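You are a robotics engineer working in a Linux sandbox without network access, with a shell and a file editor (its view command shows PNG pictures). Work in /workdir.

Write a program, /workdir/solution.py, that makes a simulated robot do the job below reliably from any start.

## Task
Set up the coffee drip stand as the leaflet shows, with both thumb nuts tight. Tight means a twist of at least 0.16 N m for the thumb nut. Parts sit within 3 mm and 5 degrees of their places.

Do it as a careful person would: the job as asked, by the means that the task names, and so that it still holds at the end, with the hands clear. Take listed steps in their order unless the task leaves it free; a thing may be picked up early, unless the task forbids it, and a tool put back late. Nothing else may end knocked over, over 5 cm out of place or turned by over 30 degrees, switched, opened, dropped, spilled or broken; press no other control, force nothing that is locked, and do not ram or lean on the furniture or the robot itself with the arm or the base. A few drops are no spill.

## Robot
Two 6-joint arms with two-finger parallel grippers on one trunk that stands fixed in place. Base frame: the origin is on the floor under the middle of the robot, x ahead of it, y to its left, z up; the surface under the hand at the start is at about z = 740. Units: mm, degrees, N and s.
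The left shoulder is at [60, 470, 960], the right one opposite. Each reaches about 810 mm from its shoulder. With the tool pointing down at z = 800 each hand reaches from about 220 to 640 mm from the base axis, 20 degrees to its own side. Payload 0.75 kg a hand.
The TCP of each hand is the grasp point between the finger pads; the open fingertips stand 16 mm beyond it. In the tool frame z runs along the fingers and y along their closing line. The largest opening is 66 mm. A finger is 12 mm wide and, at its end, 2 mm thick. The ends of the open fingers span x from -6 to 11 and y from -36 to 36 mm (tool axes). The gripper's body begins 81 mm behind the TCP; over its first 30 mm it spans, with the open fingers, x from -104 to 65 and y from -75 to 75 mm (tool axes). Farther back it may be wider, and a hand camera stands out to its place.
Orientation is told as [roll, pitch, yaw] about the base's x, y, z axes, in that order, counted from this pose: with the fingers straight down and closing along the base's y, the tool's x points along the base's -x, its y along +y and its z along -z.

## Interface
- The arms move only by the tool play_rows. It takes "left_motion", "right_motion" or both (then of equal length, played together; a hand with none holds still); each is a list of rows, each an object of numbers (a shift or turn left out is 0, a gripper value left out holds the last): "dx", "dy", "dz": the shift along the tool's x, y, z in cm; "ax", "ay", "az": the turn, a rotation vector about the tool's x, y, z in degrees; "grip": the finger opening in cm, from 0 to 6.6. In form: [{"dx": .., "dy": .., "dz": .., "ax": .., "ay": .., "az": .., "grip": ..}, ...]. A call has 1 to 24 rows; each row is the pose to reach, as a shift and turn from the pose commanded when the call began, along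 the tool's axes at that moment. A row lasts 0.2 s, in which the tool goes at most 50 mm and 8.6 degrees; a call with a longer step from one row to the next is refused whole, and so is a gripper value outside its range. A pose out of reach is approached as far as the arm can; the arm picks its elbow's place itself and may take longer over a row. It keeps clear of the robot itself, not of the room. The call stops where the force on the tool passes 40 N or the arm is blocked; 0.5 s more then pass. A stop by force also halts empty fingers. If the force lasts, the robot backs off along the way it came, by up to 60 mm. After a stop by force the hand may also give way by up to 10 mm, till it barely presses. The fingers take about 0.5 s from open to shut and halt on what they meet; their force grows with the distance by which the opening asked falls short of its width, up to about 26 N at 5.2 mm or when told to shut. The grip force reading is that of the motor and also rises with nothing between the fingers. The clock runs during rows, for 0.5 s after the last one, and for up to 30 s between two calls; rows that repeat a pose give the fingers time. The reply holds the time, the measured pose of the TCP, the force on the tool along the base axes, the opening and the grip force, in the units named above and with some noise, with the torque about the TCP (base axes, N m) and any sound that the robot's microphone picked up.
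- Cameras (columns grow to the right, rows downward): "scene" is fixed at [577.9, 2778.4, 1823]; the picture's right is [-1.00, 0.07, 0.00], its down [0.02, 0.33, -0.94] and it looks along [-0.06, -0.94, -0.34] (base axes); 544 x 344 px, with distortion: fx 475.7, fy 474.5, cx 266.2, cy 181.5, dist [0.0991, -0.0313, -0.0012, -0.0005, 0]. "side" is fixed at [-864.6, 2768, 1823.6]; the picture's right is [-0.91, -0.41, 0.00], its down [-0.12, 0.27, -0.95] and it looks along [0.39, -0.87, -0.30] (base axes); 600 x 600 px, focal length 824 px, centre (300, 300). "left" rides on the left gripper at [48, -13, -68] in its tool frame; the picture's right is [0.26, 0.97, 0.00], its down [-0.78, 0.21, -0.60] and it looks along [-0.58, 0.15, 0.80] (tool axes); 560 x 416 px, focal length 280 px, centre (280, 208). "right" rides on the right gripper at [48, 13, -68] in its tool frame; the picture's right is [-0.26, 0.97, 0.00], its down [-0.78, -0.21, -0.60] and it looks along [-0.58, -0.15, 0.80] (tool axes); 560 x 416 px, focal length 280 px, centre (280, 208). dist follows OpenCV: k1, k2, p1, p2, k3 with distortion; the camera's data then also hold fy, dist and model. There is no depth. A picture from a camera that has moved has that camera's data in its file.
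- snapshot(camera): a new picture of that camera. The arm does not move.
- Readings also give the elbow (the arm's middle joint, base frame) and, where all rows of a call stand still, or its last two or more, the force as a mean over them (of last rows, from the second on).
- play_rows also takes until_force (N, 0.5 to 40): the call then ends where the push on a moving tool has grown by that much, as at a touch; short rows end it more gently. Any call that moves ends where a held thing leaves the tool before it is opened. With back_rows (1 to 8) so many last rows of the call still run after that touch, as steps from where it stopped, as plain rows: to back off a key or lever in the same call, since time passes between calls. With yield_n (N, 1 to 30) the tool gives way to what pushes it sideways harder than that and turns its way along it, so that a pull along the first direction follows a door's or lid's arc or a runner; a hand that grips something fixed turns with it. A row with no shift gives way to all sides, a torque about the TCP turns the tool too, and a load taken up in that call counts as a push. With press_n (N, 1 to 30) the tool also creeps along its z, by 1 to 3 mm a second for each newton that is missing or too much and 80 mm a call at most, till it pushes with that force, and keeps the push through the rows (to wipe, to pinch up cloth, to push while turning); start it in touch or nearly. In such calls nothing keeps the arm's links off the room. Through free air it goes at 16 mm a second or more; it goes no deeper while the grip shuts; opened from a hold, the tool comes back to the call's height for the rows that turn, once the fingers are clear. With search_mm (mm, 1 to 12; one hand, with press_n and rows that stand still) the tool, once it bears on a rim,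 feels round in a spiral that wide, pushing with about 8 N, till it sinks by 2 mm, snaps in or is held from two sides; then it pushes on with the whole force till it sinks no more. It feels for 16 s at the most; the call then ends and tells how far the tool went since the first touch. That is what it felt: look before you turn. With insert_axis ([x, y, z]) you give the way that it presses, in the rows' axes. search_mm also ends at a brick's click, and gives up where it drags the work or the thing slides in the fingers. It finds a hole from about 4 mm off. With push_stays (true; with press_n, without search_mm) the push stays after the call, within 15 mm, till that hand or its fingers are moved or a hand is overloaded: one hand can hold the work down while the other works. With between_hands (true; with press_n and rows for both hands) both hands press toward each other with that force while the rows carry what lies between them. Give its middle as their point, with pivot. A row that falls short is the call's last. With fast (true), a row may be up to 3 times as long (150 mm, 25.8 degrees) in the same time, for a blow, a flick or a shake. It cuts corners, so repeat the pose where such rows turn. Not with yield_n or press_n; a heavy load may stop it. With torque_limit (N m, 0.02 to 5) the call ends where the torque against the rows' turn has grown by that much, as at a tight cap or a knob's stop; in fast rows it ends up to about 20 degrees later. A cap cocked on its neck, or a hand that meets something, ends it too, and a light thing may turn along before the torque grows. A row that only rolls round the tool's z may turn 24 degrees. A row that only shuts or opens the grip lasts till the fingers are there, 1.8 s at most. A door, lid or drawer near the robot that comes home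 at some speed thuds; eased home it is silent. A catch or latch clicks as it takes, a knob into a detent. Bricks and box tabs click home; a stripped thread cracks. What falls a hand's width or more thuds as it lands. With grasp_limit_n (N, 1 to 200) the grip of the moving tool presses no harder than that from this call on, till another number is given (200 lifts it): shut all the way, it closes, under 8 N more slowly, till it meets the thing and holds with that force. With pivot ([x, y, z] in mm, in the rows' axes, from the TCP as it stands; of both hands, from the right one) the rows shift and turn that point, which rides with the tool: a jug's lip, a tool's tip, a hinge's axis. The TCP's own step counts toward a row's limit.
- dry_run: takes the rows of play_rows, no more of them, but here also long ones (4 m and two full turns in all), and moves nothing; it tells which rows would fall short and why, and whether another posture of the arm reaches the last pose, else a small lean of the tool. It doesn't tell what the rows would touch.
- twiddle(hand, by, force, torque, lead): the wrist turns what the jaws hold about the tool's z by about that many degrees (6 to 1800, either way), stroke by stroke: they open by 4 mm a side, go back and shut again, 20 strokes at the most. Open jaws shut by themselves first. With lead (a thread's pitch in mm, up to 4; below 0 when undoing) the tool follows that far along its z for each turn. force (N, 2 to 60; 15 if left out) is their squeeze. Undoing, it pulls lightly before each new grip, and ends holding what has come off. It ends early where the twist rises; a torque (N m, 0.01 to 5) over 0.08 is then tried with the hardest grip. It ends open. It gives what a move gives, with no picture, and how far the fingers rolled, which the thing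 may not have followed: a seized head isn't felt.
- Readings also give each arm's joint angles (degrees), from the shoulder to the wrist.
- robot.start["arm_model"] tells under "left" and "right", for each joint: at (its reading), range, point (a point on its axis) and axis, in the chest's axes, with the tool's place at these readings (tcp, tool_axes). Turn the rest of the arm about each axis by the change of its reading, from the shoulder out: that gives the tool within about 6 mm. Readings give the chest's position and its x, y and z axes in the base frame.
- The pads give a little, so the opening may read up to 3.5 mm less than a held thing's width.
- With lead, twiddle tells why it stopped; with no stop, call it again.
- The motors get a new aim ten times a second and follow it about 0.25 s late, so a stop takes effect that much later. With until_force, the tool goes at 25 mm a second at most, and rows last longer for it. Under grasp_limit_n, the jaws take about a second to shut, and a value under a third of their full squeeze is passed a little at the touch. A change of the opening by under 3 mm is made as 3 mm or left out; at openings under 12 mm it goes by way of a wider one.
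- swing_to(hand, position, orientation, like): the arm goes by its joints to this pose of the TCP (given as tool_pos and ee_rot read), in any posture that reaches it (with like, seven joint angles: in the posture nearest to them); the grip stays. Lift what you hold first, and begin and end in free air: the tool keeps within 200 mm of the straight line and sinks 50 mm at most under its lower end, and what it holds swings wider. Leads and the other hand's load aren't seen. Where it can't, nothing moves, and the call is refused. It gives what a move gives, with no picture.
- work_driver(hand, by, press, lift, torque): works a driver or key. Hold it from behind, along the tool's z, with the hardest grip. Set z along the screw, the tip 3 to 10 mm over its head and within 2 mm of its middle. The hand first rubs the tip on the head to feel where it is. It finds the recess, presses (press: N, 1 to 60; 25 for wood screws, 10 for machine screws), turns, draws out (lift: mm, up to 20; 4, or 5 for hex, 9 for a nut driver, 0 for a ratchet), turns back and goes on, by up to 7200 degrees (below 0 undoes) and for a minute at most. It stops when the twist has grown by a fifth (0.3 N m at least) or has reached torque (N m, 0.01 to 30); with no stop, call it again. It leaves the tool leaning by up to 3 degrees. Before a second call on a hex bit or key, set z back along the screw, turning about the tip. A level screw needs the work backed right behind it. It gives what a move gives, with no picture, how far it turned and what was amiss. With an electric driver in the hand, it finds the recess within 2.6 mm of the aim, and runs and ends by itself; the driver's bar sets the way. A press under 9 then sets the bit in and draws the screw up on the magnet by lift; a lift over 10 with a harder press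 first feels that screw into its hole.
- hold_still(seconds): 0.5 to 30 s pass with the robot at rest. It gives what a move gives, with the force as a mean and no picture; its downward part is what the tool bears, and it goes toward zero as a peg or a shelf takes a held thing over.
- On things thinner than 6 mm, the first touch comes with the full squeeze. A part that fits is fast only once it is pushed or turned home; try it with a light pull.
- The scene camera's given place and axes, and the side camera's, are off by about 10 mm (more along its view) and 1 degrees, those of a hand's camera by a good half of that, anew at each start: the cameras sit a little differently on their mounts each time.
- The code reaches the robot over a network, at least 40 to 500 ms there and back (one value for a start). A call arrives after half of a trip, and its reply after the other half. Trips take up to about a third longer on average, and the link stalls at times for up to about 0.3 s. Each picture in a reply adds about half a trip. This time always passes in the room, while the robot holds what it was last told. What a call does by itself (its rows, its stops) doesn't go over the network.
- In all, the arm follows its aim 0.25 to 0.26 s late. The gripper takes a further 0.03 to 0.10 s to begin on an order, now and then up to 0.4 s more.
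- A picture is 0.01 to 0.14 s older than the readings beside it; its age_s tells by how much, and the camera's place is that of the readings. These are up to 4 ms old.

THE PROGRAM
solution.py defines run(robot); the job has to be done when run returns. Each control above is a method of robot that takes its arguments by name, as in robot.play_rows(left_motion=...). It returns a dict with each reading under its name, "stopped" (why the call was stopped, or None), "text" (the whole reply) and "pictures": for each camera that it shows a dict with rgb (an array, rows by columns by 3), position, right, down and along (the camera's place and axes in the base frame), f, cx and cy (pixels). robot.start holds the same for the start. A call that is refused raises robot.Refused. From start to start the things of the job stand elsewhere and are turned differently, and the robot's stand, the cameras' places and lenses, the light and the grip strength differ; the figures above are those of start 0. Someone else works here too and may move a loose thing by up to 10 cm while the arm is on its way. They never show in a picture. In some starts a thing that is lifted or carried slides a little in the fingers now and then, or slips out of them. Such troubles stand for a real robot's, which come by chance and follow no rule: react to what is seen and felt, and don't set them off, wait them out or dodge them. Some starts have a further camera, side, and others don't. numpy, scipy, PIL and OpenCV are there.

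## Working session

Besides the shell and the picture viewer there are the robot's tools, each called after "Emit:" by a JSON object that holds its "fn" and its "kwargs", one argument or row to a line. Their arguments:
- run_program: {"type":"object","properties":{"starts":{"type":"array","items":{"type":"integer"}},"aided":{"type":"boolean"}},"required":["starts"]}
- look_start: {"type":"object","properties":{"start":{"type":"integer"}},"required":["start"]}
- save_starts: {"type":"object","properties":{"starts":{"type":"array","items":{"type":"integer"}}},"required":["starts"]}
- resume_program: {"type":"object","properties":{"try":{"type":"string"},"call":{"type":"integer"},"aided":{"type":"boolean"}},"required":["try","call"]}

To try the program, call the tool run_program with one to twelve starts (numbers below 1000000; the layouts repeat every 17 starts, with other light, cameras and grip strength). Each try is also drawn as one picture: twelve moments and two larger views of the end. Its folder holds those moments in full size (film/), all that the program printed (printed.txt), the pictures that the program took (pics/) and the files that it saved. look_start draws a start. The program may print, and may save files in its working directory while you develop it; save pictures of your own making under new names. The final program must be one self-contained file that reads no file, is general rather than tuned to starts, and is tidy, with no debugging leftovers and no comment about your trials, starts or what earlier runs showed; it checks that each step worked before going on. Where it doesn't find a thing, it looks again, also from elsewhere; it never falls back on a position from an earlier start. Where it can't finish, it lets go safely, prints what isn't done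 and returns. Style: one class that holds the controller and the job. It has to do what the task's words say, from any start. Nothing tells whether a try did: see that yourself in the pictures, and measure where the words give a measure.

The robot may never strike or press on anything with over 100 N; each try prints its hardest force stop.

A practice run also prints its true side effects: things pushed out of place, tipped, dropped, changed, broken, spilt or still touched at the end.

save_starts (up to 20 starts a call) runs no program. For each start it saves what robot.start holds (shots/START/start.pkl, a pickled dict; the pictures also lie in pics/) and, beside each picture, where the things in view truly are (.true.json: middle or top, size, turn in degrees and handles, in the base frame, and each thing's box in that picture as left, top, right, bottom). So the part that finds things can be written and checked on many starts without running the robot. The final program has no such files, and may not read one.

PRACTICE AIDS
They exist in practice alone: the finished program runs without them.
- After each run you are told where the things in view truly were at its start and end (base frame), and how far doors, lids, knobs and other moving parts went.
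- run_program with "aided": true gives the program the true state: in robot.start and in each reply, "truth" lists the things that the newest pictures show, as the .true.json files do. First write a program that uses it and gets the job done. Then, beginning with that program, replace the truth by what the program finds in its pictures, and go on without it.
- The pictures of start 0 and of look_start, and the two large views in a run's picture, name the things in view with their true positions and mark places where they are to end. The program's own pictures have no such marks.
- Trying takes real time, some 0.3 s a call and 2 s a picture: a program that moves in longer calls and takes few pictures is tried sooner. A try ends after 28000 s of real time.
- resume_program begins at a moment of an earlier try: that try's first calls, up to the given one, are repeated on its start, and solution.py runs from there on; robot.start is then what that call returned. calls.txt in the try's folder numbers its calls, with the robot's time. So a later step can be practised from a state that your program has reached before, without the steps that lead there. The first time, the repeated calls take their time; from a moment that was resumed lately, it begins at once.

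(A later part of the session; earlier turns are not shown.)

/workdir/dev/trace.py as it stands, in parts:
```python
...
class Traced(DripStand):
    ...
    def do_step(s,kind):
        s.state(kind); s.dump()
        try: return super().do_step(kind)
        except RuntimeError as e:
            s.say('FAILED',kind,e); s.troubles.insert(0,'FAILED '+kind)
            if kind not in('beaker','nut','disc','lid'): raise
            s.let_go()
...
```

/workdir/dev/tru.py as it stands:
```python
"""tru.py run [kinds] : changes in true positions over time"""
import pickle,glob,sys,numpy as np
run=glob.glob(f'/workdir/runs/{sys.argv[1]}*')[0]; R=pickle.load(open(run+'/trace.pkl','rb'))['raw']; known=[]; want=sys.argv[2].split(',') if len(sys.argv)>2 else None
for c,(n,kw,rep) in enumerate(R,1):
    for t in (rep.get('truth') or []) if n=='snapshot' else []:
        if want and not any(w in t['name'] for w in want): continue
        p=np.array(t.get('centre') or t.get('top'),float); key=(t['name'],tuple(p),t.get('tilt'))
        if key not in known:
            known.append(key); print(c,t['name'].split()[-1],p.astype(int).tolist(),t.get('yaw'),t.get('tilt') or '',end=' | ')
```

Emit:
{"fn": "run_program", "kwargs": {
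  "starts": [51,52,53,55,57,59,60,61,62,63,66,67],
  "aided": true
}}

```text
start 51: the program ran to its end; ended at 2009 s after 905 calls; force stops 0; side effects: none; picture: runs/019_start51/film.png
truly, at the start (base frame, mm): drip pan middle [574.0, 412.0, 757.0], turned 91.0 degrees; drip grid middle [538.0, -275.0, 766.0], turned -90.0 degrees; stand bridge middle [326.0, 74.0, 762.0], turned -96.0 degrees; coffee brush middle [320.0, -360.0, 787.0], turned -90.0 degrees; coffee beaker middle [422.0, 230.0, 785.0], turned -90.0 degrees; filter cup middle [418.0, -177.0, 777.0], turned 87.0 degrees; press disc middle [417.0, -398.0, 767.0], turned -103.0 degrees; filter lid middle [320.0, -220.0, 761.0], turned 55.0 degrees; stand post middle [380.0, 415.0, 825.0], turned -90.0 degrees; coffee beaker middle [536.0, 224.0, 785.0], turned 86.0 degrees; filter cup middle [430.0, -283.0, 777.0], turned -90.0 degrees; press disc middle [293.0, -428.0, 764.0], turned -179.0 degrees; filter lid middle [316.0, 340.0, 761.0], turned -166.0 degrees; stand post middle [445.0, 415.0, 825.0], turned -90.0 degrees; thumb nut middle [309.0, 427.0, 755.0], turned -129.0 degrees; thumb nut middle [436.0, 374.0, 755.0], turned 176.0 degrees
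truly, at the end (base frame, mm): drip pan middle [461.0, 16.0, 775.0], turned -90.0 degrees; drip grid middle [461.0, 16.0, 788.0], turned -90.0 degrees; stand bridge middle [461.0, 15.0, 902.0], turned -90.0 degrees; coffee brush middle [462.0, 16.0, 917.0], turned -91.0 degrees; coffee beaker middle [462.0, 67.0, 821.0], turned -1.0 degrees; filter cup middle [461.0, 68.0, 921.0], turned -7.0 degrees; press disc middle [460.0, 68.0, 930.0], turned 2.0 degrees; filter lid middle [461.0, -37.0, 957.0], turned -18.0 degrees; stand post middle [460.0, 145.0, 843.0], turned -3.0 degrees; coffee beaker middle [460.0, -35.0, 821.0], turned 127.0 degrees; filter cup middle [460.0, -37.0, 921.0], turned 0.0 degrees; press disc middle [461.0, -37.0, 930.0], turned -29.0 degrees; filter lid middle [461.0, 69.0, 957.0], turned 103.0 degrees; stand post middle [460.0, -115.0, 843.0], turned -93.0 degrees; thumb nut middle [460.0, 145.0, 915.0], turned -158.0 degrees; thumb nut middle [460.0, -115.0, 915.0], turned -58.0 degrees
905 calls 2008s; 70:the pan cannot be seated as it is held; 661:the cup is not where it was; 672:the cup is not where it was; 693:the right arm was stopped: stopped in row 7 (r

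start 52: the program ran to its end; ended at 2308 s after 1103 calls; force stops 0; side effects: none; picture: runs/019_start52/film.png
truly, at the start (base frame, mm): drip pan middle [673.0, 364.0, 757.0], turned 160.0 degrees; drip grid middle [638.0, -275.0, 766.0], turned -90.0 degrees; stand bridge middle [392.0, 31.0, 762.0], turned -90.0 degrees; coffee brush middle [420.0, -360.0, 787.0], turned -90.0 degrees; coffee beaker middle [508.0, 239.0, 785.0], turned -70.0 degrees; filter cup middle [530.0, -195.0, 777.0], turned -90.0 degrees; press disc middle [436.0, -206.0, 767.0], turned 85.0 degrees; filter lid middle [440.0, -275.0, 761.0], turned -90.0 degrees; stand post middle [480.0, 415.0, 825.0], turned -90.0 degrees; coffee beaker middle [510.0, 348.0, 785.0], turned 25.0 degrees; filter cup middle [530.0, -283.0, 777.0], turned -90.0 degrees; press disc middle [486.0, -408.0, 767.0], turned 161.0 degrees; filter lid middle [372.0, 434.0, 759.0], turned -128.0 degrees; stand post middle [545.0, 415.0, 825.0], turned -90.0 degrees; thumb nut middle [652.0, 167.0, 755.0], turned -151.0 degrees; thumb nut middle [361.0, 256.0, 749.0], turned 120.0 degrees
truly, at the end (base frame, mm): drip pan middle [560.0, 15.0, 775.0], turned 90.0 degrees; drip grid middle [559.0, 15.0, 788.0], turned -90.0 degrees; stand bridge middle [559.0, 15.0, 902.0], turned -90.0 degrees; coffee brush middle [560.0, 15.0, 917.0], turned -16.0 degrees; coffee beaker middle [559.0, -37.0, 821.0], turned -130.0 degrees; filter cup middle [560.0, 66.0, 921.0], turned -163.0 degrees; press disc middle [559.0, 66.0, 930.0], turned 71.0 degrees; filter lid middle [559.0, -38.0, 957.0], turned -30.0 degrees; stand post middle [560.0, 145.0, 843.0], turned -2.0 degrees; coffee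 beaker middle [558.0, 68.0, 821.0], turned -93.0 degrees; filter cup middle [559.0, -38.0, 921.0], turned -159.0 degrees; press disc middle [558.0, -38.0, 930.0], turned 145.0 degrees; filter lid middle [560.0, 66.0, 957.0], turned 82.0 degrees; stand post middle [558.0, -115.0, 843.0], turned -93.0 degrees; thumb nut middle [558.0, -115.0, 915.0], turned -28.0 degrees; thumb nut middle [560.0, 145.0, 915.0], turned 80.0 degrees
1103 calls 2308s; 95:the pan cannot be seated as it is held; 744:the cup is not where it was

start 53: the program ran to its end; ended at 1879 s after 947 calls; force stops 0; side effects: none; picture: runs/019_start53/film.png
truly, at the start (base frame, mm): drip pan middle [632.0, 255.0, 757.0], turned -90.0 degrees; drip grid middle [638.0, -325.0, 766.0], turned -90.0 degrees; stand bridge middle [418.0, -35.0, 762.0], turned -90.0 degrees; coffee brush middle [420.0, -410.0, 787.0], turned -90.0 degrees; coffee beaker middle [514.0, 199.0, 785.0], turned -100.0 degrees; filter cup middle [607.0, -484.0, 773.0], turned -171.0 degrees; press disc middle [534.0, -249.0, 767.0], turned 13.0 degrees; filter lid middle [482.0, -441.0, 761.0], turned -74.0 degrees; stand post middle [480.0, 365.0, 825.0], turned -90.0 degrees; coffee beaker middle [382.0, 343.0, 785.0], turned 87.0 degrees; filter cup middle [482.0, -349.0, 777.0], turned 154.0 degrees; press disc middle [363.0, -316.0, 766.0], turned -91.0 degrees; filter lid middle [376.0, 248.0, 761.0], turned -81.0 degrees; stand post middle [545.0, 365.0, 825.0], turned -90.0 degrees; thumb nut middle [419.0, 158.0, 755.0], turned -135.0 degrees; thumb nut middle [360.0, 163.0, 749.0], turned 126.0 degrees
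truly, at the end (base frame, mm): drip pan middle [561.0, -35.0, 775.0], turned -90.0 degrees; drip grid middle [560.0, -35.0, 788.0], turned -90.0 degrees; stand bridge middle [559.0, -35.0, 902.0], turned -90.0 degrees; coffee brush middle [558.0, -35.0, 917.0], turned -90.0 degrees; coffee beaker middle [561.0, -86.0, 821.0], turned 170.0 degrees; filter cup middle [559.0, 17.0, 921.0], turned -65.0 degrees; press disc middle [558.0, 17.0, 930.0], turned -32.0 degrees; filter lid middle [559.0, -88.0, 957.0], turned -118.0 degrees; stand post middle [559.0, 94.0, 843.0], turned -1.0 degrees; coffee beaker middle [560.0, 18.0, 821.0], turned 11.0 degrees; filter cup middle [559.0, -88.0, 921.0], turned 108.0 degrees; press disc middle [558.0, -88.0, 930.0], turned 166.0 degrees; filter lid middle [559.0, 18.0, 957.0], turned -156.0 degrees; stand post middle [560.0, -165.0, 843.0], turned 88.0 degrees; thumb nut middle [560.0, -165.0, 915.0], turned -34.0 degrees; thumb nut middle [559.0, 94.0, 915.0], turned -15.0 degrees
947 calls 1879s

start 55: the program ran to its end; ended at 1338 s after 667 calls; force stops 0; side effects: none; picture: runs/019_start55/film.png
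truly, at the start (base frame, mm): drip pan middle [582.0, 205.0, 757.0], turned -90.0 degrees; drip grid middle [588.0, -375.0, 766.0], turned -90.0 degrees; stand bridge middle [368.0, -85.0, 762.0], turned -90.0 degrees; coffee brush middle [370.0, -460.0, 787.0], turned -90.0 degrees; coffee beaker middle [472.0, 130.0, 785.0], turned -90.0 degrees; filter cup middle [480.0, -295.0, 777.0], turned -90.0 degrees; press disc middle [336.0, -286.0, 767.0], turned -158.0 degrees; filter lid middle [366.0, -371.0, 761.0], turned 180.0 degrees; stand post middle [430.0, 315.0, 825.0], turned -90.0 degrees; coffee beaker middle [494.0, 242.0, 785.0], turned -179.0 degrees; filter cup middle [452.0, -464.0, 777.0], turned 102.0 degrees; press disc middle [546.0, -524.0, 765.0], turned -114.0 degrees; filter lid middle [378.0, 250.0, 761.0], turned -90.0 degrees; stand post middle [495.0, 315.0, 825.0], turned -90.0 degrees; thumb nut middle [308.0, 303.0, 754.0], turned -89.0 degrees; thumb nut middle [582.0, 356.0, 749.0], turned -85.0 degrees
truly, at the end (base frame, mm): drip pan middle [509.0, -84.0, 775.0], turned 90.0 degrees; drip grid middle [509.0, -84.0, 788.0], turned -90.0 degrees; stand bridge middle [511.0, -84.0, 902.0], turned -90.0 degrees; coffee brush middle [510.0, -85.0, 917.0], turned -73.0 degrees; coffee beaker middle [510.0, -137.0, 821.0], turned -165.0 degrees; filter cup middle [511.0, -33.0, 921.0], turned -143.0 degrees; press disc middle [511.0, -136.0, 930.0], turned -84.0 degrees; filter lid middle [510.0, -136.0, 957.0], turned -121.0 degrees; stand post middle [510.0, 45.0, 843.0], turned -90.0 degrees; coffee beaker middle [509.0, -33.0, 821.0], turned 89.0 degrees; filter cup middle [511.0, -136.0, 921.0], turned 176.0 degrees; filter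 lid middle [511.0, -32.0, 957.0], turned -169.0 degrees; stand post middle [510.0, -215.0, 843.0], turned 90.0 degrees; thumb nut middle [308.0, 303.0, 754.0], turned -89.0 degrees; thumb nut middle [582.0, 356.0, 749.0], turned -85.0 degrees
667 calls 1338s; FAILED nut; 325:the left arm was stopped: out of reach; 332:the left arm was stopped: out of reach; 336:the left arm was stopped: out of reach; 340:the left arm was stopped: out of reach; 344:the left arm was stopped: out of reach; 348:the left arm was stopped: out of reach; 352:the left arm was stopped: out of reach

start 57: the program ran to its end; ended at 2225 s after 1099 calls; force stops 0; side effects: none; picture: runs/019_start57/film.png
truly, at the start (base frame, mm): drip pan middle [682.0, 255.0, 757.0], turned -90.0 degrees; drip grid middle [746.0, -361.0, 762.0], turned -125.0 degrees; stand bridge middle [468.0, -35.0, 762.0], turned -90.0 degrees; coffee brush middle [470.0, -410.0, 787.0], turned -90.0 degrees; coffee beaker middle [574.0, 195.0, 785.0], turned 91.0 degrees; filter cup middle [580.0, -245.0, 777.0], turned -90.0 degrees; press disc middle [451.0, -235.0, 767.0], turned -102.0 degrees; filter lid middle [490.0, -325.0, 761.0], turned -90.0 degrees; stand post middle [530.0, 365.0, 825.0], turned -90.0 degrees; coffee beaker middle [443.0, 394.0, 785.0], turned 123.0 degrees; filter cup middle [580.0, -333.0, 777.0], turned -90.0 degrees; press disc middle [463.0, -478.0, 764.0], turned -134.0 degrees; filter lid middle [456.0, 260.0, 761.0], turned -80.0 degrees; stand post middle [595.0, 365.0, 825.0], turned -90.0 degrees; thumb nut middle [501.0, 152.0, 755.0], turned -49.0 degrees; thumb nut middle [414.0, 148.0, 753.0], turned -87.0 degrees
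truly, at the end (base frame, mm): drip pan middle [617.0, -34.0, 775.0], turned -93.0 degrees; drip grid middle [617.0, -33.0, 788.0], turned -93.0 degrees; stand bridge middle [617.0, -35.0, 902.0], turned -93.0 degrees; coffee brush middle [618.0, -35.0, 917.0], turned -3.0 degrees; coffee beaker middle [619.0, 18.0, 821.0], turned 135.0 degrees; filter cup middle [614.0, -87.0, 921.0], turned -135.0 degrees; press disc middle [619.0, 18.0, 930.0], turned 29.0 degrees; filter lid middle [614.0, -87.0, 957.0], turned -17.0 degrees; stand post middle [610.0, -164.0, 843.0], turned 177.0 degrees; coffee beaker middle [613.0, -85.0, 821.0], turned 49.0 degrees; filter cup middle [619.0, 17.0, 921.0], turned -154.0 degrees; press disc middle [614.0, -86.0, 930.0], turned -47.0 degrees; filter lid middle [620.0, 17.0, 957.0], turned -157.0 degrees; stand post middle [623.0, 95.0, 843.0], turned -4.0 degrees; thumb nut middle [610.0, -164.0, 922.0], turned -37.0 degrees; thumb nut middle [623.0, 95.0, 915.0], turned -116.0 degrees
1099 calls 2225s; FAILED nut; 163:the grip on the beaker is blocked; 703:the left arm was stopped: stopped in row 5 (le; 766:the left arm was stopped: stopped in row 13 (l; 780:the fingers missed the nut; 793:the fingers missed the nut; 804:the fingers missed the nut

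start 59: the program ran to its end; ended at 784 s after 443 calls; force stops 0; side effects: none; picture: runs/019_start59/film.png
truly, at the start (base frame, mm): drip pan middle [605.0, 306.0, 757.0], turned 60.0 degrees; drip grid middle [588.0, -325.0, 766.0], turned -90.0 degrees; stand bridge middle [352.0, -15.0, 762.0], turned -100.0 degrees; coffee brush middle [370.0, -410.0, 787.0], turned -90.0 degrees; coffee beaker middle [471.0, 204.0, 785.0], turned 92.0 degrees; filter cup middle [480.0, -245.0, 777.0], turned -90.0 degrees; press disc middle [361.0, -244.0, 767.0], turned -92.0 degrees; filter lid middle [352.0, -351.0, 761.0], turned -12.0 degrees; stand post middle [430.0, 365.0, 825.0], turned -90.0 degrees; coffee beaker middle [362.0, 415.0, 782.0], turned 1.0 degrees; filter cup middle [497.0, -335.0, 777.0], turned 4.0 degrees; press disc middle [433.0, -412.0, 767.0], turned -29.0 degrees; filter lid middle [348.0, 295.0, 761.0], turned -15.0 degrees; stand post middle [495.0, 365.0, 825.0], turned -90.0 degrees; thumb nut middle [311.0, 217.0, 749.0], turned 105.0 degrees; thumb nut middle [404.0, 215.0, 755.0], turned 147.0 degrees
truly, at the end (base frame, mm): drip pan middle [511.0, -36.0, 775.0], turned 90.0 degrees; drip grid middle [587.0, -125.0, 779.0], turned -102.0 degrees; stand bridge middle [352.0, -15.0, 762.0], turned -100.0 degrees; coffee brush middle [370.0, -410.0, 787.0], turned -90.0 degrees; coffee beaker middle [471.0, 204.0, 785.0], turned 92.0 degrees; filter cup middle [480.0, -245.0, 777.0], turned -90.0 degrees; press disc middle [361.0, -244.0, 767.0], turned -92.0 degrees; filter lid middle [352.0, -351.0, 761.0], turned -12.0 degrees; stand post middle [430.0, 365.0, 825.0], turned -90.0 degrees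; coffee beaker middle [362.0, 415.0, 782.0], turned 1.0 degrees; filter cup middle [497.0, -335.0, 777.0], turned 4.0 degrees; press disc middle [433.0, -412.0, 767.0], turned -29.0 degrees; filter lid middle [348.0, 295.0, 761.0], turned -15.0 degrees; stand post middle [495.0, 365.0, 825.0], turned -90.0 degrees; thumb nut middle [311.0, 217.0, 749.0], turned 105.0 degrees; thumb nut middle [404.0, 215.0, 755.0], turned 147.0 degrees
Not done: grid, beaker, post, bridge, nut, cup, disc, lid, brush. The reason: no grid was found.
443 calls 784s; FAILED grid; 102:the right arm was stopped: stopped in row 5 (r; 124:the right arm was stopped: stopped in row 11 (; 167:no grid was found; 200:no grid was found; 234:no grid was found; 268:no grid was found; 302:no grid was found

start 60: the program ran to its end; ended at 2116 s after 948 calls; force stops 0; side effects: none; picture: runs/019_start60/film.png
truly, at the start (base frame, mm): drip pan middle [626.0, 329.0, 757.0], turned 134.0 degrees; drip grid middle [601.0, -443.0, 762.0], turned -76.0 degrees; stand bridge middle [385.0, -21.0, 762.0], turned 85.0 degrees; coffee brush middle [370.0, -410.0, 787.0], turned -90.0 degrees; coffee beaker middle [462.0, 267.0, 785.0], turned 90.0 degrees; filter cup middle [555.0, -241.0, 777.0], turned 105.0 degrees; press disc middle [371.0, -302.0, 767.0], turned 143.0 degrees; filter lid middle [458.0, -444.0, 761.0], turned 141.0 degrees; stand post middle [430.0, 365.0, 825.0], turned -90.0 degrees; coffee beaker middle [565.0, 172.0, 785.0], turned 5.0 degrees; filter cup middle [480.0, -333.0, 777.0], turned -90.0 degrees; filter lid middle [340.0, 340.0, 761.0], turned -100.0 degrees; stand post middle [495.0, 365.0, 825.0], turned -90.0 degrees; thumb nut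 middle [311.0, 194.0, 749.0], turned 86.0 degrees; thumb nut middle [373.0, 237.0, 755.0], turned -136.0 degrees; stand plinth middle [510.0, -35.0, 769.0], turned -90.0 degrees
truly, at the end (base frame, mm): drip pan middle [510.0, -34.0, 775.0], turned 90.0 degrees; drip grid middle [511.0, -34.0, 788.0], turned -90.0 degrees; stand bridge middle [510.0, -35.0, 902.0], turned 90.0 degrees; coffee brush middle [510.0, -36.0, 917.0], turned -74.0 degrees; coffee beaker middle [510.0, 18.0, 821.0], turned -16.0 degrees; filter cup middle [509.0, 16.0, 921.0], turned 45.0 degrees; filter lid middle [510.0, -87.0, 957.0], turned -114.0 degrees; stand post middle [510.0, 95.0, 843.0], turned -2.0 degrees; coffee beaker middle [510.0, -86.0, 821.0], turned 172.0 degrees; filter cup middle [511.0, -87.0, 921.0], turned 15.0 degrees; filter lid middle [509.0, 16.0, 957.0], turned -70.0 degrees; stand post middle [510.0, -165.0, 843.0], turned -2.0 degrees; thumb nut middle [510.0, -164.0, 915.0], turned -157.0 degrees; thumb nut middle [510.0, 94.0, 915.0], turned 19.0 degrees
948 calls 2116s; 62:the left arm was stopped: stopped in row 8 (lef; 188:the beaker cannot be seated as it is held; 698:the cup is not where it was; 710:the cup is not where it was

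start 61: the program ran to its end; ended at 2097 s after 924 calls; force stops 0; side effects: none; picture: runs/019_start61/film.png
truly, at the start (base frame, mm): drip pan middle [637.0, 328.0, 757.0], turned -59.0 degrees; drip grid middle [638.0, -368.0, 766.0], turned 114.0 degrees; stand bridge middle [368.0, -35.0, 762.0], turned -90.0 degrees; coffee brush middle [370.0, -410.0, 787.0], turned -90.0 degrees; coffee beaker middle [472.0, 180.0, 785.0], turned -90.0 degrees; filter cup middle [480.0, -245.0, 777.0], turned -90.0 degrees; press disc middle [345.0, -243.0, 767.0], turned 47.0 degrees; filter lid middle [482.0, -440.0, 761.0], turned -147.0 degrees; stand post middle [430.0, 365.0, 825.0], turned -90.0 degrees; coffee beaker middle [455.0, 262.0, 785.0], turned -25.0 degrees; filter cup middle [480.0, -333.0, 777.0], turned -90.0 degrees; press disc middle [376.0, -460.0, 767.0], turned -10.0 degrees; filter lid middle [335.0, 267.0, 761.0], turned 175.0 degrees; stand post middle [495.0, 365.0, 825.0], turned -90.0 degrees; thumb nut middle [358.0, 145.0, 755.0], turned 57.0 degrees; thumb nut middle [313.0, 349.0, 751.0], turned -123.0 degrees
truly, at the end (base frame, mm): drip pan middle [510.0, -35.0, 775.0], turned -90.0 degrees; drip grid middle [511.0, -35.0, 788.0], turned 90.0 degrees; stand bridge middle [510.0, -35.0, 902.0], turned -90.0 degrees; coffee brush middle [510.0, -35.0, 917.0], turned -75.0 degrees; coffee beaker middle [512.0, -87.0, 821.0], turned -69.0 degrees; filter cup middle [509.0, 18.0, 921.0], turned -135.0 degrees; filter lid middle [511.0, -87.0, 957.0], turned -42.0 degrees; stand post middle [510.0, 95.0, 843.0], turned 0.0 degrees; coffee beaker middle [511.0, 18.0, 821.0], turned -115.0 degrees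; filter cup middle [511.0, -87.0, 921.0], turned -3.0 degrees; press disc middle [510.0, -88.0, 930.0], turned -38.0 degrees; filter lid middle [509.0, 17.0, 957.0], turned 85.0 degrees; stand post middle [510.0, -165.0, 843.0], turned 178.0 degrees; thumb nut middle [510.0, -165.0, 915.0], turned -150.0 degrees; thumb nut middle [510.0, 95.0, 915.0], turned -76.0 degrees
924 calls 2097s; 59:the pan cannot be seated as it is held; 146:the beaker is not where it was; 264:the post is not where it was; 690:the cup is not where it was

start 62: the program ran to its end; ended at 2316 s after 902 calls; force stops 0; side effects: none; picture: runs/019_start62/film.png
truly, at the start (base frame, mm): drip pan middle [638.0, 197.0, 757.0], turned 72.0 degrees; drip grid middle [647.0, -491.0, 762.0], turned 176.0 degrees; stand bridge middle [368.0, -135.0, 762.0], turned -90.0 degrees; coffee brush middle [370.0, -510.0, 787.0], turned -90.0 degrees; coffee beaker middle [460.0, 164.0, 785.0], turned -17.0 degrees; filter cup middle [480.0, -345.0, 777.0], turned -90.0 degrees; press disc middle [485.0, -420.0, 767.0], turned 53.0 degrees; filter lid middle [390.0, -425.0, 761.0], turned -90.0 degrees; stand post middle [430.0, 265.0, 825.0], turned -90.0 degrees; coffee beaker middle [328.0, 183.0, 785.0], turned -13.0 degrees; filter cup middle [573.0, -396.0, 777.0], turned 97.0 degrees; press disc middle [313.0, -344.0, 766.0], turned -100.0 degrees; filter lid middle [354.0, 275.0, 761.0], turned -62.0 degrees; stand post middle [495.0, 265.0, 825.0], turned -90.0 degrees; thumb nut middle [361.0, 112.0, 755.0], turned -133.0 degrees; thumb nut middle [605.0, -87.0, 755.0], turned 173.0 degrees
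truly, at the end (base frame, mm): drip pan middle [511.0, -134.0, 775.0], turned 90.0 degrees; drip grid middle [511.0, -134.0, 788.0], turned 90.0 degrees; stand bridge middle [510.0, -135.0, 902.0], turned -90.0 degrees; coffee brush middle [509.0, -135.0, 917.0], turned 44.0 degrees; coffee beaker middle [510.0, -80.0, 821.0], turned -84.0 degrees; filter cup middle [510.0, -187.0, 921.0], turned 120.0 degrees; press disc middle [510.0, -82.0, 930.0], turned 157.0 degrees; filter lid middle [390.0, -425.0, 761.0], turned -90.0 degrees; stand post middle [510.0, -5.0, 843.0], turned -92.0 degrees; coffee beaker middle [511.0, -184.0, 821.0], turned 15.0 degrees; filter cup middle [510.0, -83.0, 921.0], turned -174.0 degrees; press disc middle [509.0, -187.0, 930.0], turned 109.0 degrees; filter lid middle [354.0, 275.0, 761.0], turned -62.0 degrees; stand post middle [510.0, -265.0, 843.0], turned -2.0 degrees; thumb nut middle [510.0, -5.0, 915.0], turned 91.0 degrees; thumb nut middle [510.0, -265.0, 915.0], turned 140.0 degrees
902 calls 2316s; FAILED lid; 704:the cup is not where it was; 715:the cup is not where it was; 832:no grip takes the part to its place; 834:no grip takes the part to its place; 836:no grip takes the part to its place; 838:no grip takes the part to its place; 840:no grip takes the part to its place

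start 63: the program ran to its end; ended at 1578 s after 635 calls; force stops 0; side effects: none; picture: runs/019_start63/film.png
truly, at the start (base frame, mm): drip pan middle [689.0, 324.0, 757.0], turned 22.0 degrees; drip grid middle [675.0, -334.0, 762.0], turned -30.0 degrees; stand bridge middle [418.0, 15.0, 762.0], turned -90.0 degrees; coffee brush middle [420.0, -360.0, 787.0], turned -90.0 degrees; coffee beaker middle [522.0, 230.0, 785.0], turned -90.0 degrees; filter cup middle [556.0, -180.0, 777.0], turned 89.0 degrees; press disc middle [380.0, -172.0, 767.0], turned 1.0 degrees; filter lid middle [413.0, -257.0, 761.0], turned 135.0 degrees; stand post middle [480.0, 415.0, 825.0], turned -90.0 degrees; coffee beaker middle [522.0, 320.0, 785.0], turned -90.0 degrees; filter cup middle [635.0, -188.0, 777.0], turned 150.0 degrees; press disc middle [504.0, -377.0, 767.0], turned 175.0 degrees; filter lid middle [413.0, 226.0, 761.0], turned 12.0 degrees; stand post middle [545.0, 415.0, 825.0], turned -90.0 degrees; thumb nut middle [650.0, 95.0, 755.0], turned 74.0 degrees; thumb nut middle [363.0, 309.0, 752.0], turned 43.0 degrees
truly, at the end (base frame, mm): drip pan middle [562.0, 15.0, 775.0], turned -90.0 degrees; drip grid middle [561.0, 14.0, 788.0], turned -90.0 degrees; stand bridge middle [561.0, 15.0, 902.0], turned -90.0 degrees; coffee brush middle [561.0, 15.0, 917.0], turned 149.0 degrees; coffee beaker middle [562.0, -38.0, 821.0], turned -165.0 degrees; filter cup middle [562.0, 68.0, 921.0], turned 59.0 degrees; filter lid middle [562.0, -35.0, 957.0], turned -151.0 degrees; stand post middle [562.0, 146.0, 843.0], turned 0.0 degrees; coffee beaker middle [561.0, 67.0, 821.0], turned -166.0 degrees; filter cup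 middle [561.0, -36.0, 921.0], turned 149.0 degrees; filter lid middle [562.0, 69.0, 957.0], turned -49.0 degrees; stand post middle [561.0, -114.0, 843.0], turned 90.0 degrees; thumb nut middle [650.0, 95.0, 755.0], turned 74.0 degrees; thumb nut middle [363.0, 309.0, 752.0], turned 42.0 degrees
635 calls 1578s; FAILED nut; 46:no grip takes the part to its place; 48:no grip takes the part to its place; 50:no grip takes the part to its place; 52:no grip takes the part to its place; 54:no grip takes the part to its place; 56:no grip takes the part to its place; 346:no grip takes the part to its place

start 66: the program ran to its end; ended at 1064 s after 517 calls; force stops 7, the hardest at 49 N; side effects: none; picture: runs/019_start66/film.png
truly, at the start (base frame, mm): drip pan middle [601.0, 320.0, 757.0], turned 103.0 degrees; drip grid middle [652.0, -391.0, 762.0], turned -42.0 degrees; stand bridge middle [368.0, -35.0, 762.0], turned -90.0 degrees; coffee brush middle [370.0, -410.0, 787.0], turned -90.0 degrees; coffee beaker middle [472.0, 180.0, 785.0], turned -90.0 degrees; filter cup middle [475.0, -256.0, 777.0], turned 19.0 degrees; press disc middle [390.0, -240.0, 767.0], turned -90.0 degrees; filter lid middle [368.0, -330.0, 761.0], turned 5.0 degrees; stand post middle [430.0, 365.0, 825.0], turned -90.0 degrees; coffee beaker middle [472.0, 270.0, 785.0], turned -90.0 degrees; filter cup middle [480.0, -333.0, 777.0], turned -90.0 degrees; press disc middle [432.0, -421.0, 767.0], turned -54.0 degrees; filter lid middle [378.0, 300.0, 761.0], turned -90.0 degrees; stand post middle [495.0, 365.0, 825.0], turned -90.0 degrees; thumb nut middle [383.0, 218.0, 755.0], turned -9.0 degrees; thumb nut middle [314.0, 151.0, 753.0],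 turned -99.0 degrees
truly, at the end (base frame, mm): drip pan middle [511.0, -35.0, 775.0], turned 90.0 degrees; drip grid middle [511.0, -35.0, 788.0], turned -90.0 degrees; stand bridge middle [368.0, -35.0, 762.0], turned -90.0 degrees; coffee brush middle [370.0, -410.0, 787.0], turned -90.0 degrees; coffee beaker middle [509.0, -88.0, 821.0], turned -149.0 degrees; filter cup middle [475.0, -256.0, 777.0], turned 19.0 degrees; press disc middle [390.0, -240.0, 767.0], turned -90.0 degrees; filter lid middle [368.0, -330.0, 761.0], turned 5.0 degrees; stand post middle [510.0, 95.0, 843.0], turned 2.0 degrees; coffee beaker middle [511.0, 17.0, 821.0], turned -64.0 degrees; filter cup middle [480.0, -333.0, 777.0], turned -90.0 degrees; press disc middle [432.0, -421.0, 767.0], turned -54.0 degrees; filter lid middle [378.0, 300.0, 761.0], turned -90.0 degrees; stand post middle [468.0, -55.0, 792.0], turned 97.0 degrees; thumb nut middle [383.0, 218.0, 755.0], turned -9.0 degrees; thumb nut middle [314.0, 150.0, 752.0], turned -99.0 degrees
Not done: post, bridge, nut, cup, disc, lid, brush. The reason: no grip takes the part to its place.
517 calls 1064s; FAILED post; 52:the left arm was stopped: stopped in row 6 (lef; 60:the left arm was stopped: stopped in row 6 (lef; 68:the left arm was stopped: stopped in row 5 (lef; 76:the left arm was stopped: stopped in row 6 (lef; 85:the left arm was stopped: stopped in row 6 (lef; 93:the left arm was stopped: stopped in row 5 (lef; 103:the left arm was stopped: stopped in row 5 (le

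start 67: the program ran to its end; ended at 1876 s after 964 calls; force stops 0; side effects: none; picture: runs/019_start67/film.png
truly, at the start (base frame, mm): drip pan middle [683.0, 362.0, 757.0], turned -77.0 degrees; drip grid middle [686.0, -359.0, 762.0], turned -90.0 degrees; stand bridge middle [418.0, 15.0, 762.0], turned -90.0 degrees; coffee brush middle [420.0, -360.0, 787.0], turned -90.0 degrees; coffee beaker middle [522.0, 230.0, 785.0], turned -90.0 degrees; filter cup middle [618.0, -182.0, 777.0], turned -15.0 degrees; press disc middle [509.0, -180.0, 767.0], turned -108.0 degrees; filter lid middle [504.0, -421.0, 760.0], turned 148.0 degrees; stand post middle [480.0, 415.0, 825.0], turned -90.0 degrees; coffee beaker middle [556.0, 346.0, 785.0], turned 59.0 degrees; filter cup middle [545.0, -270.0, 777.0], turned 99.0 degrees; press disc middle [595.0, -413.0, 767.0], turned -155.0 degrees; filter lid middle [421.0, 305.0, 761.0], turned -102.0 degrees; stand post middle [545.0, 415.0, 825.0], turned -90.0 degrees; thumb nut middle [430.0, 213.0, 755.0], turned -90.0 degrees; thumb nut middle [363.0, 374.0, 751.0], turned -64.0 degrees
truly, at the end (base frame, mm): drip pan middle [560.0, 14.0, 775.0], turned -90.0 degrees; drip grid middle [560.0, 14.0, 788.0], turned -90.0 degrees; stand bridge middle [560.0, 15.0, 902.0], turned -90.0 degrees; coffee brush middle [560.0, 16.0, 917.0], turned -15.0 degrees; coffee beaker middle [559.0, -36.0, 821.0], turned -150.0 degrees; filter cup middle [560.0, -36.0, 921.0], turned -44.0 degrees; filter lid middle [560.0, -36.0, 957.0], turned -109.0 degrees; stand post middle [560.0, 145.0, 843.0], turned -3.0 degrees; coffee beaker middle [560.0, 67.0, 821.0], turned -60.0 degrees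; filter cup middle [559.0, 67.0, 921.0], turned 39.0 degrees; filter lid middle [559.0, 68.0, 957.0], turned -159.0 degrees; stand post middle [560.0, -115.0, 843.0], turned 87.0 degrees; thumb nut middle [560.0, 145.0, 915.0], turned 111.0 degrees; thumb nut middle [560.0, -115.0, 915.0], turned -60.0 degrees
964 calls 1876s
```

```bash
cd /workdir; cat > dev/ev.py <<'EOF'
"""ev.py run [pattern] : setbacks with context"""
import sys,glob,re
for d in sorted(glob.glob(f'/workdir/runs/{sys.argv[1]}*')):
    L=open(d+'/log.txt').read().split('\n'); last=None; n=0; print('==',d.split('/')[-1], [l for l in L if 'cpu' in l and 'wall' in l][-1])
    for l in L:
        if re.search(sys.argv[2] if len(sys.argv)>2 else 'SETBACK|SOUND|FAILED|REFUSED|Error',l):
            key=l[11:70]
            if key!=last: print(l.replace('RuntimeError','')[:210])
            last=key
EOF
python3 dev/ev.py 019
```

```text
== 019_start51  905  2008 cpu 144 wall 3169
  70   166 SETBACK ('the pan cannot be seated as it is held')
 661  1525 SETBACK ('the cup is not where it was')
 693  1589 SETBACK ('the right arm was stopped: stopped in row 7 (right hand): the held thing left the tool; the commanded pose is now the measured one')
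== 019_start52 1103  2308 cpu 179 wall 4024
  95   206 SETBACK ('the pan cannot be seated as it is held')
 744  1569 SETBACK ('the cup is not where it was')
== 019_start53  947  1879 cpu 130 wall 3412
== 019_start55  667  1338 cpu 239 wall 2133
 325   642 SETBACK ('the left arm was stopped: out of reach')
 384   802 FAILED nut the left arm was stopped: out of reach
 434   894 SETBACK ('the cup is not where it was')
== 019_start57 1099  2225 cpu 160 wall 3843
 163   345 SETBACK ('the grip on the beaker is blocked')
 703  1459 SETBACK ('the left arm was stopped: stopped in row 5 (left hand): the held thing left the tool; the commanded pose is now the measured one')
 780  1599 SETBACK ('the fingers missed the nut')
 804  1632 FAILED nut the fingers missed the nut
== 019_start59  443   784 cpu 110 wall 1119
 102   210 SETBACK ('the right arm was stopped: stopped in row 5 (right hand): the held thing left the tool; the commanded pose is now the measured one')
 167   325 SETBACK ('no grid was found')
 438   775 FAILED grid no grid was found
== 019_start60  948  2116 cpu 150 wall 3309
  62   141 SETBACK ('the left arm was stopped: stopped in row 8 (left hand): the held thing left the tool; the commanded pose is now the measured one')
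 188   402 SETBACK ('the beaker cannot be seated as it is held')
 698  1603 SETBACK ('the cup is not where it was')
== 019_start61  924  2097 cpu 146 wall 3337
  59   143 SETBACK ('the pan cannot be seated as it is held')
 146   322 SETBACK ('the beaker is not where it was')
 264   572 SETBACK ('the post is not where it was')
 690  1606 SETBACK ('the cup is not where it was')
== 019_start62  902  2316 cpu 652 wall 4096
 704  1511 SETBACK ('the cup is not where it was')
 832  1752 SETBACK ('no grip takes the part to its place')
 860  2202 FAILED lid no grip takes the part to its place
== 019_start63  635  1578 cpu 586 wall 2637
  46    78 SETBACK ('no grip takes the part to its place')
 374  1076 FAILED nut no grip takes the part to its place
== 019_start66  517  1064 cpu 279 wall 1764
  52   111 SETBACK ('the left arm was stopped: stopped in row 6 (left hand): the force on the tool passed its limit at 49 N (the readings are from after the stop); the commanded pose is now the measured one')
 245   432 SETBACK ('the beaker is not where it was')
 332   592 SETBACK ('the post is not where it was')
 441   820 SETBACK ('no post was found')
 496   918 SETBACK ('no grip takes the part to its place')
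 512  1045 FAILED post no grip takes the part to its place
== 019_start67  964  1876 cpu 129 wall 3393
```

```bash
cd /workdir && sed -n '1,75p' runs/019_start66/log.txt | cut -c1-190
```

```text
   8    15   look l base:0.82 
   8    15   look l base:0.85 
  11    22   look l base:0.74 
  14    26   look l base:0.46 
  17    31   look l  
  20    34   look l base:0.84 
  23    38   look l base:0.83 
  30    51   look r base:0.88 
  30    51   look r base:0.84 
  33    57   look r base:0.70 
  36    61   look r base:0.56 
  39    66   look r  
  42    69   look r base:0.82 
  45    73   look r base:0.72 
  46    76   adopt bridge 0.65 [365.5 -34.6 755.6] tilt 0
  46    76   adopt pan 0.88 [596.6 322.9 748. ] tilt 0
  46    76   adopt grid 0.76 [ 651.5 -387.7  743.5] tilt 3
  46    76   adopt lid 0.79 [ 368.  -329.5  747.9] tilt 0
  46    76   adopt lid 0.77 [373.4 301.  748. ] tilt 0
  46    76   adopt beaker 0.69 [468.5 272.3 747.9] tilt 0
  46    76   adopt beaker 0.67 [469.  182.3 747.7] tilt 0
  46    76   adopt post 0.66 [ 287.  -203.3  741.6] tilt 4
  46    76   adopt post 0.66 [424.9 366.3 747.9] tilt 0
  46    76   adopt brush 0.69 [ 370.4 -409.7  747.9] tilt 0
  46    76   adopt disc 0.76 [ 432.9 -420.4  747.9] tilt 0
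  46    76   adopt disc 0.73 [ 389.4 -239.2  748.1] tilt 0
  46    76   adopt cup 0.56 [ 474.3 -253.7  747.8] tilt 0
  46    76   adopt cup 0.53 [ 480.3 -331.3  748.1] tilt 0
  46    76   adopt nut 0.82 [378.8 219.3 748. ] tilt 0
  46    76   adopt nut 0.68 [317.  151.3 749.6] tilt 61
  46    76 STATE pan
  46    76 cpu 28 wall 177
  46    76   plan cpu 0.6
  46    76 TAKE pan left  cost 0.8 at [596.6 323.4 748. ] tilt 0 grip [-43.6  19.5  14.6] lean 15 heading -76
  49   106   look l ?pan:0.75 
  51   110   STOP stopped in row 6 (left hand): the force on the tool passed its limit at 49 N (the readings are from after the stop); the commanded pose is now the measured one | t: 109.9 l
  52   111 SETBACK RuntimeError('the left arm was stopped: stopped in row 6 (left hand): the force on the tool passed its limit at 49 N (the readings are from after the stop); the commanded 
  53   112   grip 26 -> 26.0 f0.1 moved [0.8 0.1 0.6]
  54   113   grip 66 -> 65.9 f0.0 moved [0. 0. 0.]
  54   113   plan cpu 0.6
  54   113 TAKE pan left  cost 0.8 at [596.5 323.2 748.2] tilt 0 grip [-43.6  19.5  14.6] lean 15 heading -76
  57   116   look l ?pan:0.74 
  59   120   STOP stopped in row 6 (left hand): the force on the tool passed its limit at 46 N (the readings are from after the stop); the commanded pose is now the measured one | t: 119.6 l
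  60   120 SETBACK RuntimeError('the left arm was stopped: stopped in row 6 (left hand): the force on the tool passed its limit at 46 N (the readings are from after the stop); the commanded 
  61   122   grip 26 -> 26.0 f0.0 moved [ 1.  -0.9  0.5]
  62   122   grip 66 -> 65.9 f0.0 moved [0. 0. 0.]
  62   122   plan cpu 0.6
  62   122 TAKE pan left  cost 0.8 at [596.5 323.1 748.3] tilt 1 grip [-43.6  19.5  14.6] lean 15 heading -76
  65   125   look l ?pan:0.81 
  67   129   STOP stopped in row 5 (left hand): the force on the tool passed its limit at 45 N (the readings are from after the stop); the commanded pose is now the measured one | t: 129.2 l
  68   130 SETBACK RuntimeError('the left arm was stopped: stopped in row 5 (left hand): the force on the tool passed its limit at 45 N (the readings are from after the stop); the commanded 
  69   131   grip 26 -> 26.0 f0.0 moved [0.4 0.8 0.5]
  70   132   grip 66 -> 65.9 f0.1 moved [0. 0. 0.]
  70   132   plan cpu 0.6
  70   132 TAKE pan left  cost 0.8 at [596.6 323.1 748.4] tilt 1 grip [-43.6  19.5  14.6] lean 15 heading -76
  73   135   look l ?pan:0.78 
  75   140   STOP stopped in row 6 (left hand): the force on the tool passed its limit at 40 N (the readings are from after the stop); the commanded pose is now the measured one | t: 139.5 l
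  76   140 SETBACK RuntimeError('the left arm was stopped: stopped in row 6 (left hand): the force on the tool passed its limit at 40 N (the readings are from after the stop); the commanded 
  77   141   grip 26 -> 26.0 f0.0 moved [ 1.3 -0.3  1.8]
  78   142   grip 66 -> 65.9 f0.0 moved [0. 0. 0.]
  78   142   plan cpu 0.7
  78   142 TAKE pan left  cost 0.8 at [596.7 323.  748.5] tilt 1 grip [-43.6   0.5  14.3] lean 22 heading 104
  82   153   look l ?pan:0.81 
  84   157   STOP stopped in row 6 (left hand): the force on the tool passed its limit at 40 N (the readings are from after the stop); the commanded pose is now the measured one | t: 157.1 l
  85   158 SETBACK RuntimeError('the left arm was stopped: stopped in row 6 (left hand): the force on the tool passed its limit at 40 N (the readings are from after the stop); the commanded 
  86   159   grip 26 -> 26.0 f0.0 moved [0.  0.4 0.3]
  87   160   grip 66 -> 65.9 f0.1 moved [0. 0. 0.]
  87   160   plan cpu 0.7
  87   160 TAKE pan left  cost 0.8 at [597.3 323.5 748.2] tilt 0 grip [-43.6   0.5  14.3] lean 23 heading 104
  90   163   look l ?pan:0.80 
  92   167   STOP stopped in row 5 (left hand): the force on the tool passed its limit at 40 N (the readings are from after the stop); the commanded pose is now the measured one | t: 167.1 l
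  93   168 SETBACK RuntimeError('the left arm was stopped: stopped in row 5 (left hand): the force on the tool passed its limit at 40 N (the readings are from after the stop); the commanded 
  94   169   grip 26 -> 25.2 f0.0 moved [0.9 0.7 1.2]
  95   170   grip 66 -> 65.9 f0.0 moved [0. 0. 0.]
  95   170   plan cpu 0.7
```

```bash
cd /workdir && python3 dev/tru.py 019_start66 pan,post,beaker; echo; grep -n "TAKE\|PUT\|SETB\|adopt\|FOLL\|FORGET" runs/019_start66/log.txt | sed -n '30,100p' | cut -c1-150
```

```text
5 pan [601, 320, 757] 103.0  | 5 beaker [472, 180, 785] -90.0  | 5 post [430, 365, 825] -90.0  | 5 beaker [472, 270, 785] -90.0  | 5 post [495, 365, 825] -90.0  | 49 post [495, 370, 825] -90.0 5 | 57 post [495, 366, 825] -90.0 1 | 65 post [495, 365, 825] -90.0 1 | 82 post [499, 355, 826] -90.0 9 | 90 post [503, 352, 828] -91.0 12 | 98 post [503, 349, 831] -91.0 14 | 108 post [505, 336, 834] -90.0 24 | 112 post [510, 297, 766] 90.0 100 | 120 pan [600, 321, 769] 104.0 1 | 123 pan [508, -35, 801] 90.0 1 | 126 pan [509, -35, 802] 90.0 1 | 138 pan [508, -33, 791] 91.0 1 | 138 beaker [472, 269, 785] -90.0  | 144 pan [508, -33, 792] 91.0 1 | 154 pan [510, -35, 775] 90.0  | 199 pan [511, -35, 775] 90.0  | 218 beaker [471, 180, 800] -90.0  | 222 beaker [506, -85, 834] -150.0  | 225 beaker [507, -85, 834] -150.0  | 239 beaker [509, -88, 821] -149.0  | 245 beaker [471, 198, 785] -80.0  | 273 beaker [471, 198, 798] -80.0  | 277 beaker [509, 18, 836] -64.0 1 | 280 beaker [510, 18, 837] -64.0 1 | 287 beaker [511, 17, 821] -64.0  | 303 post [432, 365, 860] -90.0 1 | 308 post [511, 95, 883] 1.0 4 | 311 post [511, 95, 885] 1.0 4 | 315 post [512, 94, 886] 1.0 4 | 326 post [510, 95, 843] 2.0  | 374 post [507, 296, 796] 117.0 101 | 382 post [424, -54, 825] -4.0 176 | 396 post [468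, -55, 792] 97.0 90 | 
79: 103   181 SETBACK RuntimeError('the left arm was stopped: stopped in row 5 (left hand): the force on the tool passed its limit at 40 N (the readin
83: 105   183 TAKE pan left  cost 0.8 at [597.3 323.6 748.2] tilt 1 grip [-43.6   0.5  14.3] lean 23 heading 104
89: 118   199 PUT pan left [507.8 -33.1 765.9] 
118: 156   266 TAKE grid right  cost 0.3 at [ 651.4 -387.5  744.2] tilt 3 grip [ 2.   0.  24.5] lean 23 heading 49
124: 168   289 PUT grid right [507.1 -32.5 769.7] 
146: 201   356 TAKE beaker left  cost 1.5 at [468.4 181.7 747.7] tilt 0 grip [-3.   5.2 52.7] lean 45 heading 30
152: 216   379 PUT beaker left [508.2 -85.1 783.9] 
167: 241   420 TAKE beaker left  cost 0.3 at [467.6 271.4 747.8] tilt 0 grip [-1.8  3.1 50.8] lean 22 heading 31
169: 245   432   FORGET beaker
170: 245   432 SETBACK RuntimeError('the beaker is not where it was')
177: 259   462   adopt beaker 0.58 [467.3 198.6 747.9] tilt 1
179: 259   462 TAKE beaker left  cost 0.3 at [467.3 198.6 747.9] tilt 1 grip [ 3.5  0.  50.8] lean 23 heading -90
185: 271   487 PUT beaker left [507.7  18.7 784.1] 
201: 289   515 TAKE post left  cost 0.1 at [424.8 366.4 747.8] tilt 0 grip [ 1.8  0.  80.2] lean 8 heading -90
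207: 301   538 PUT post left [507.   96.2 765.9] 
212: 311   555   FOLLOWED post 0.31 [ 5.6  3.4  1.5  2.1 -3.6 -0.3]
225: 328   582 TAKE post right  cost 0.1 at [ 286.7 -203.3  741.6] tilt 4 grip [ 0.   0.5 80. ] lean 4 heading 0
227: 332   592   FORGET post
228: 332   592 SETBACK RuntimeError('the post is not where it was')
239: 359   644   adopt post 0.65 [516.7 248.1 755.8] tilt 81
241: 359   644 TAKE post left  cost 5.9 at [516.7 248.1 755.8] tilt 81 grip [ 6.5  0.  82.4] lean 44 heading 101
247: 372   669 PUT post left [420.3 -50.1 748. ] STAGED
257: 391   706 TAKE post right  cost 0.1 at [414.7 -50.4 747.6] tilt 0 grip [ 0.5  0.  80. ] lean 0 heading -2
259: 396   718   FORGET post
260: 396   718 SETBACK RuntimeError('the post is not where it was')
275: 441   820 SETBACK RuntimeError('no post was found')
288: 474   879 SETBACK RuntimeError('no post was found')
297: 496   918   adopt post 0.43 [ 286.5 -392.4  749.3] tilt 90
299: 496   918 SETBACK RuntimeError('no grip takes the part to its place')
303: 498   936 SETBACK RuntimeError('no grip takes the part to its place')
307: 500   951 SETBACK RuntimeError('no grip takes the part to its place')
311: 502   966 SETBACK RuntimeError('no grip takes the part to its place')
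315: 504   983 SETBACK RuntimeError('no grip takes the part to its place')
319: 506   998 SETBACK RuntimeError('no grip takes the part to its place')
323: 508  1014 SETBACK RuntimeError('no grip takes the part to its place')
327: 510  1029 SETBACK RuntimeError('no grip takes the part to its place')
331: 512  1045 SETBACK RuntimeError('no grip takes the part to its place')
```

```bash
cd /workdir && python3 dev/show.py 019_start66 11 14 33 36 332 39 -n 3
```

```text
(no output)
```

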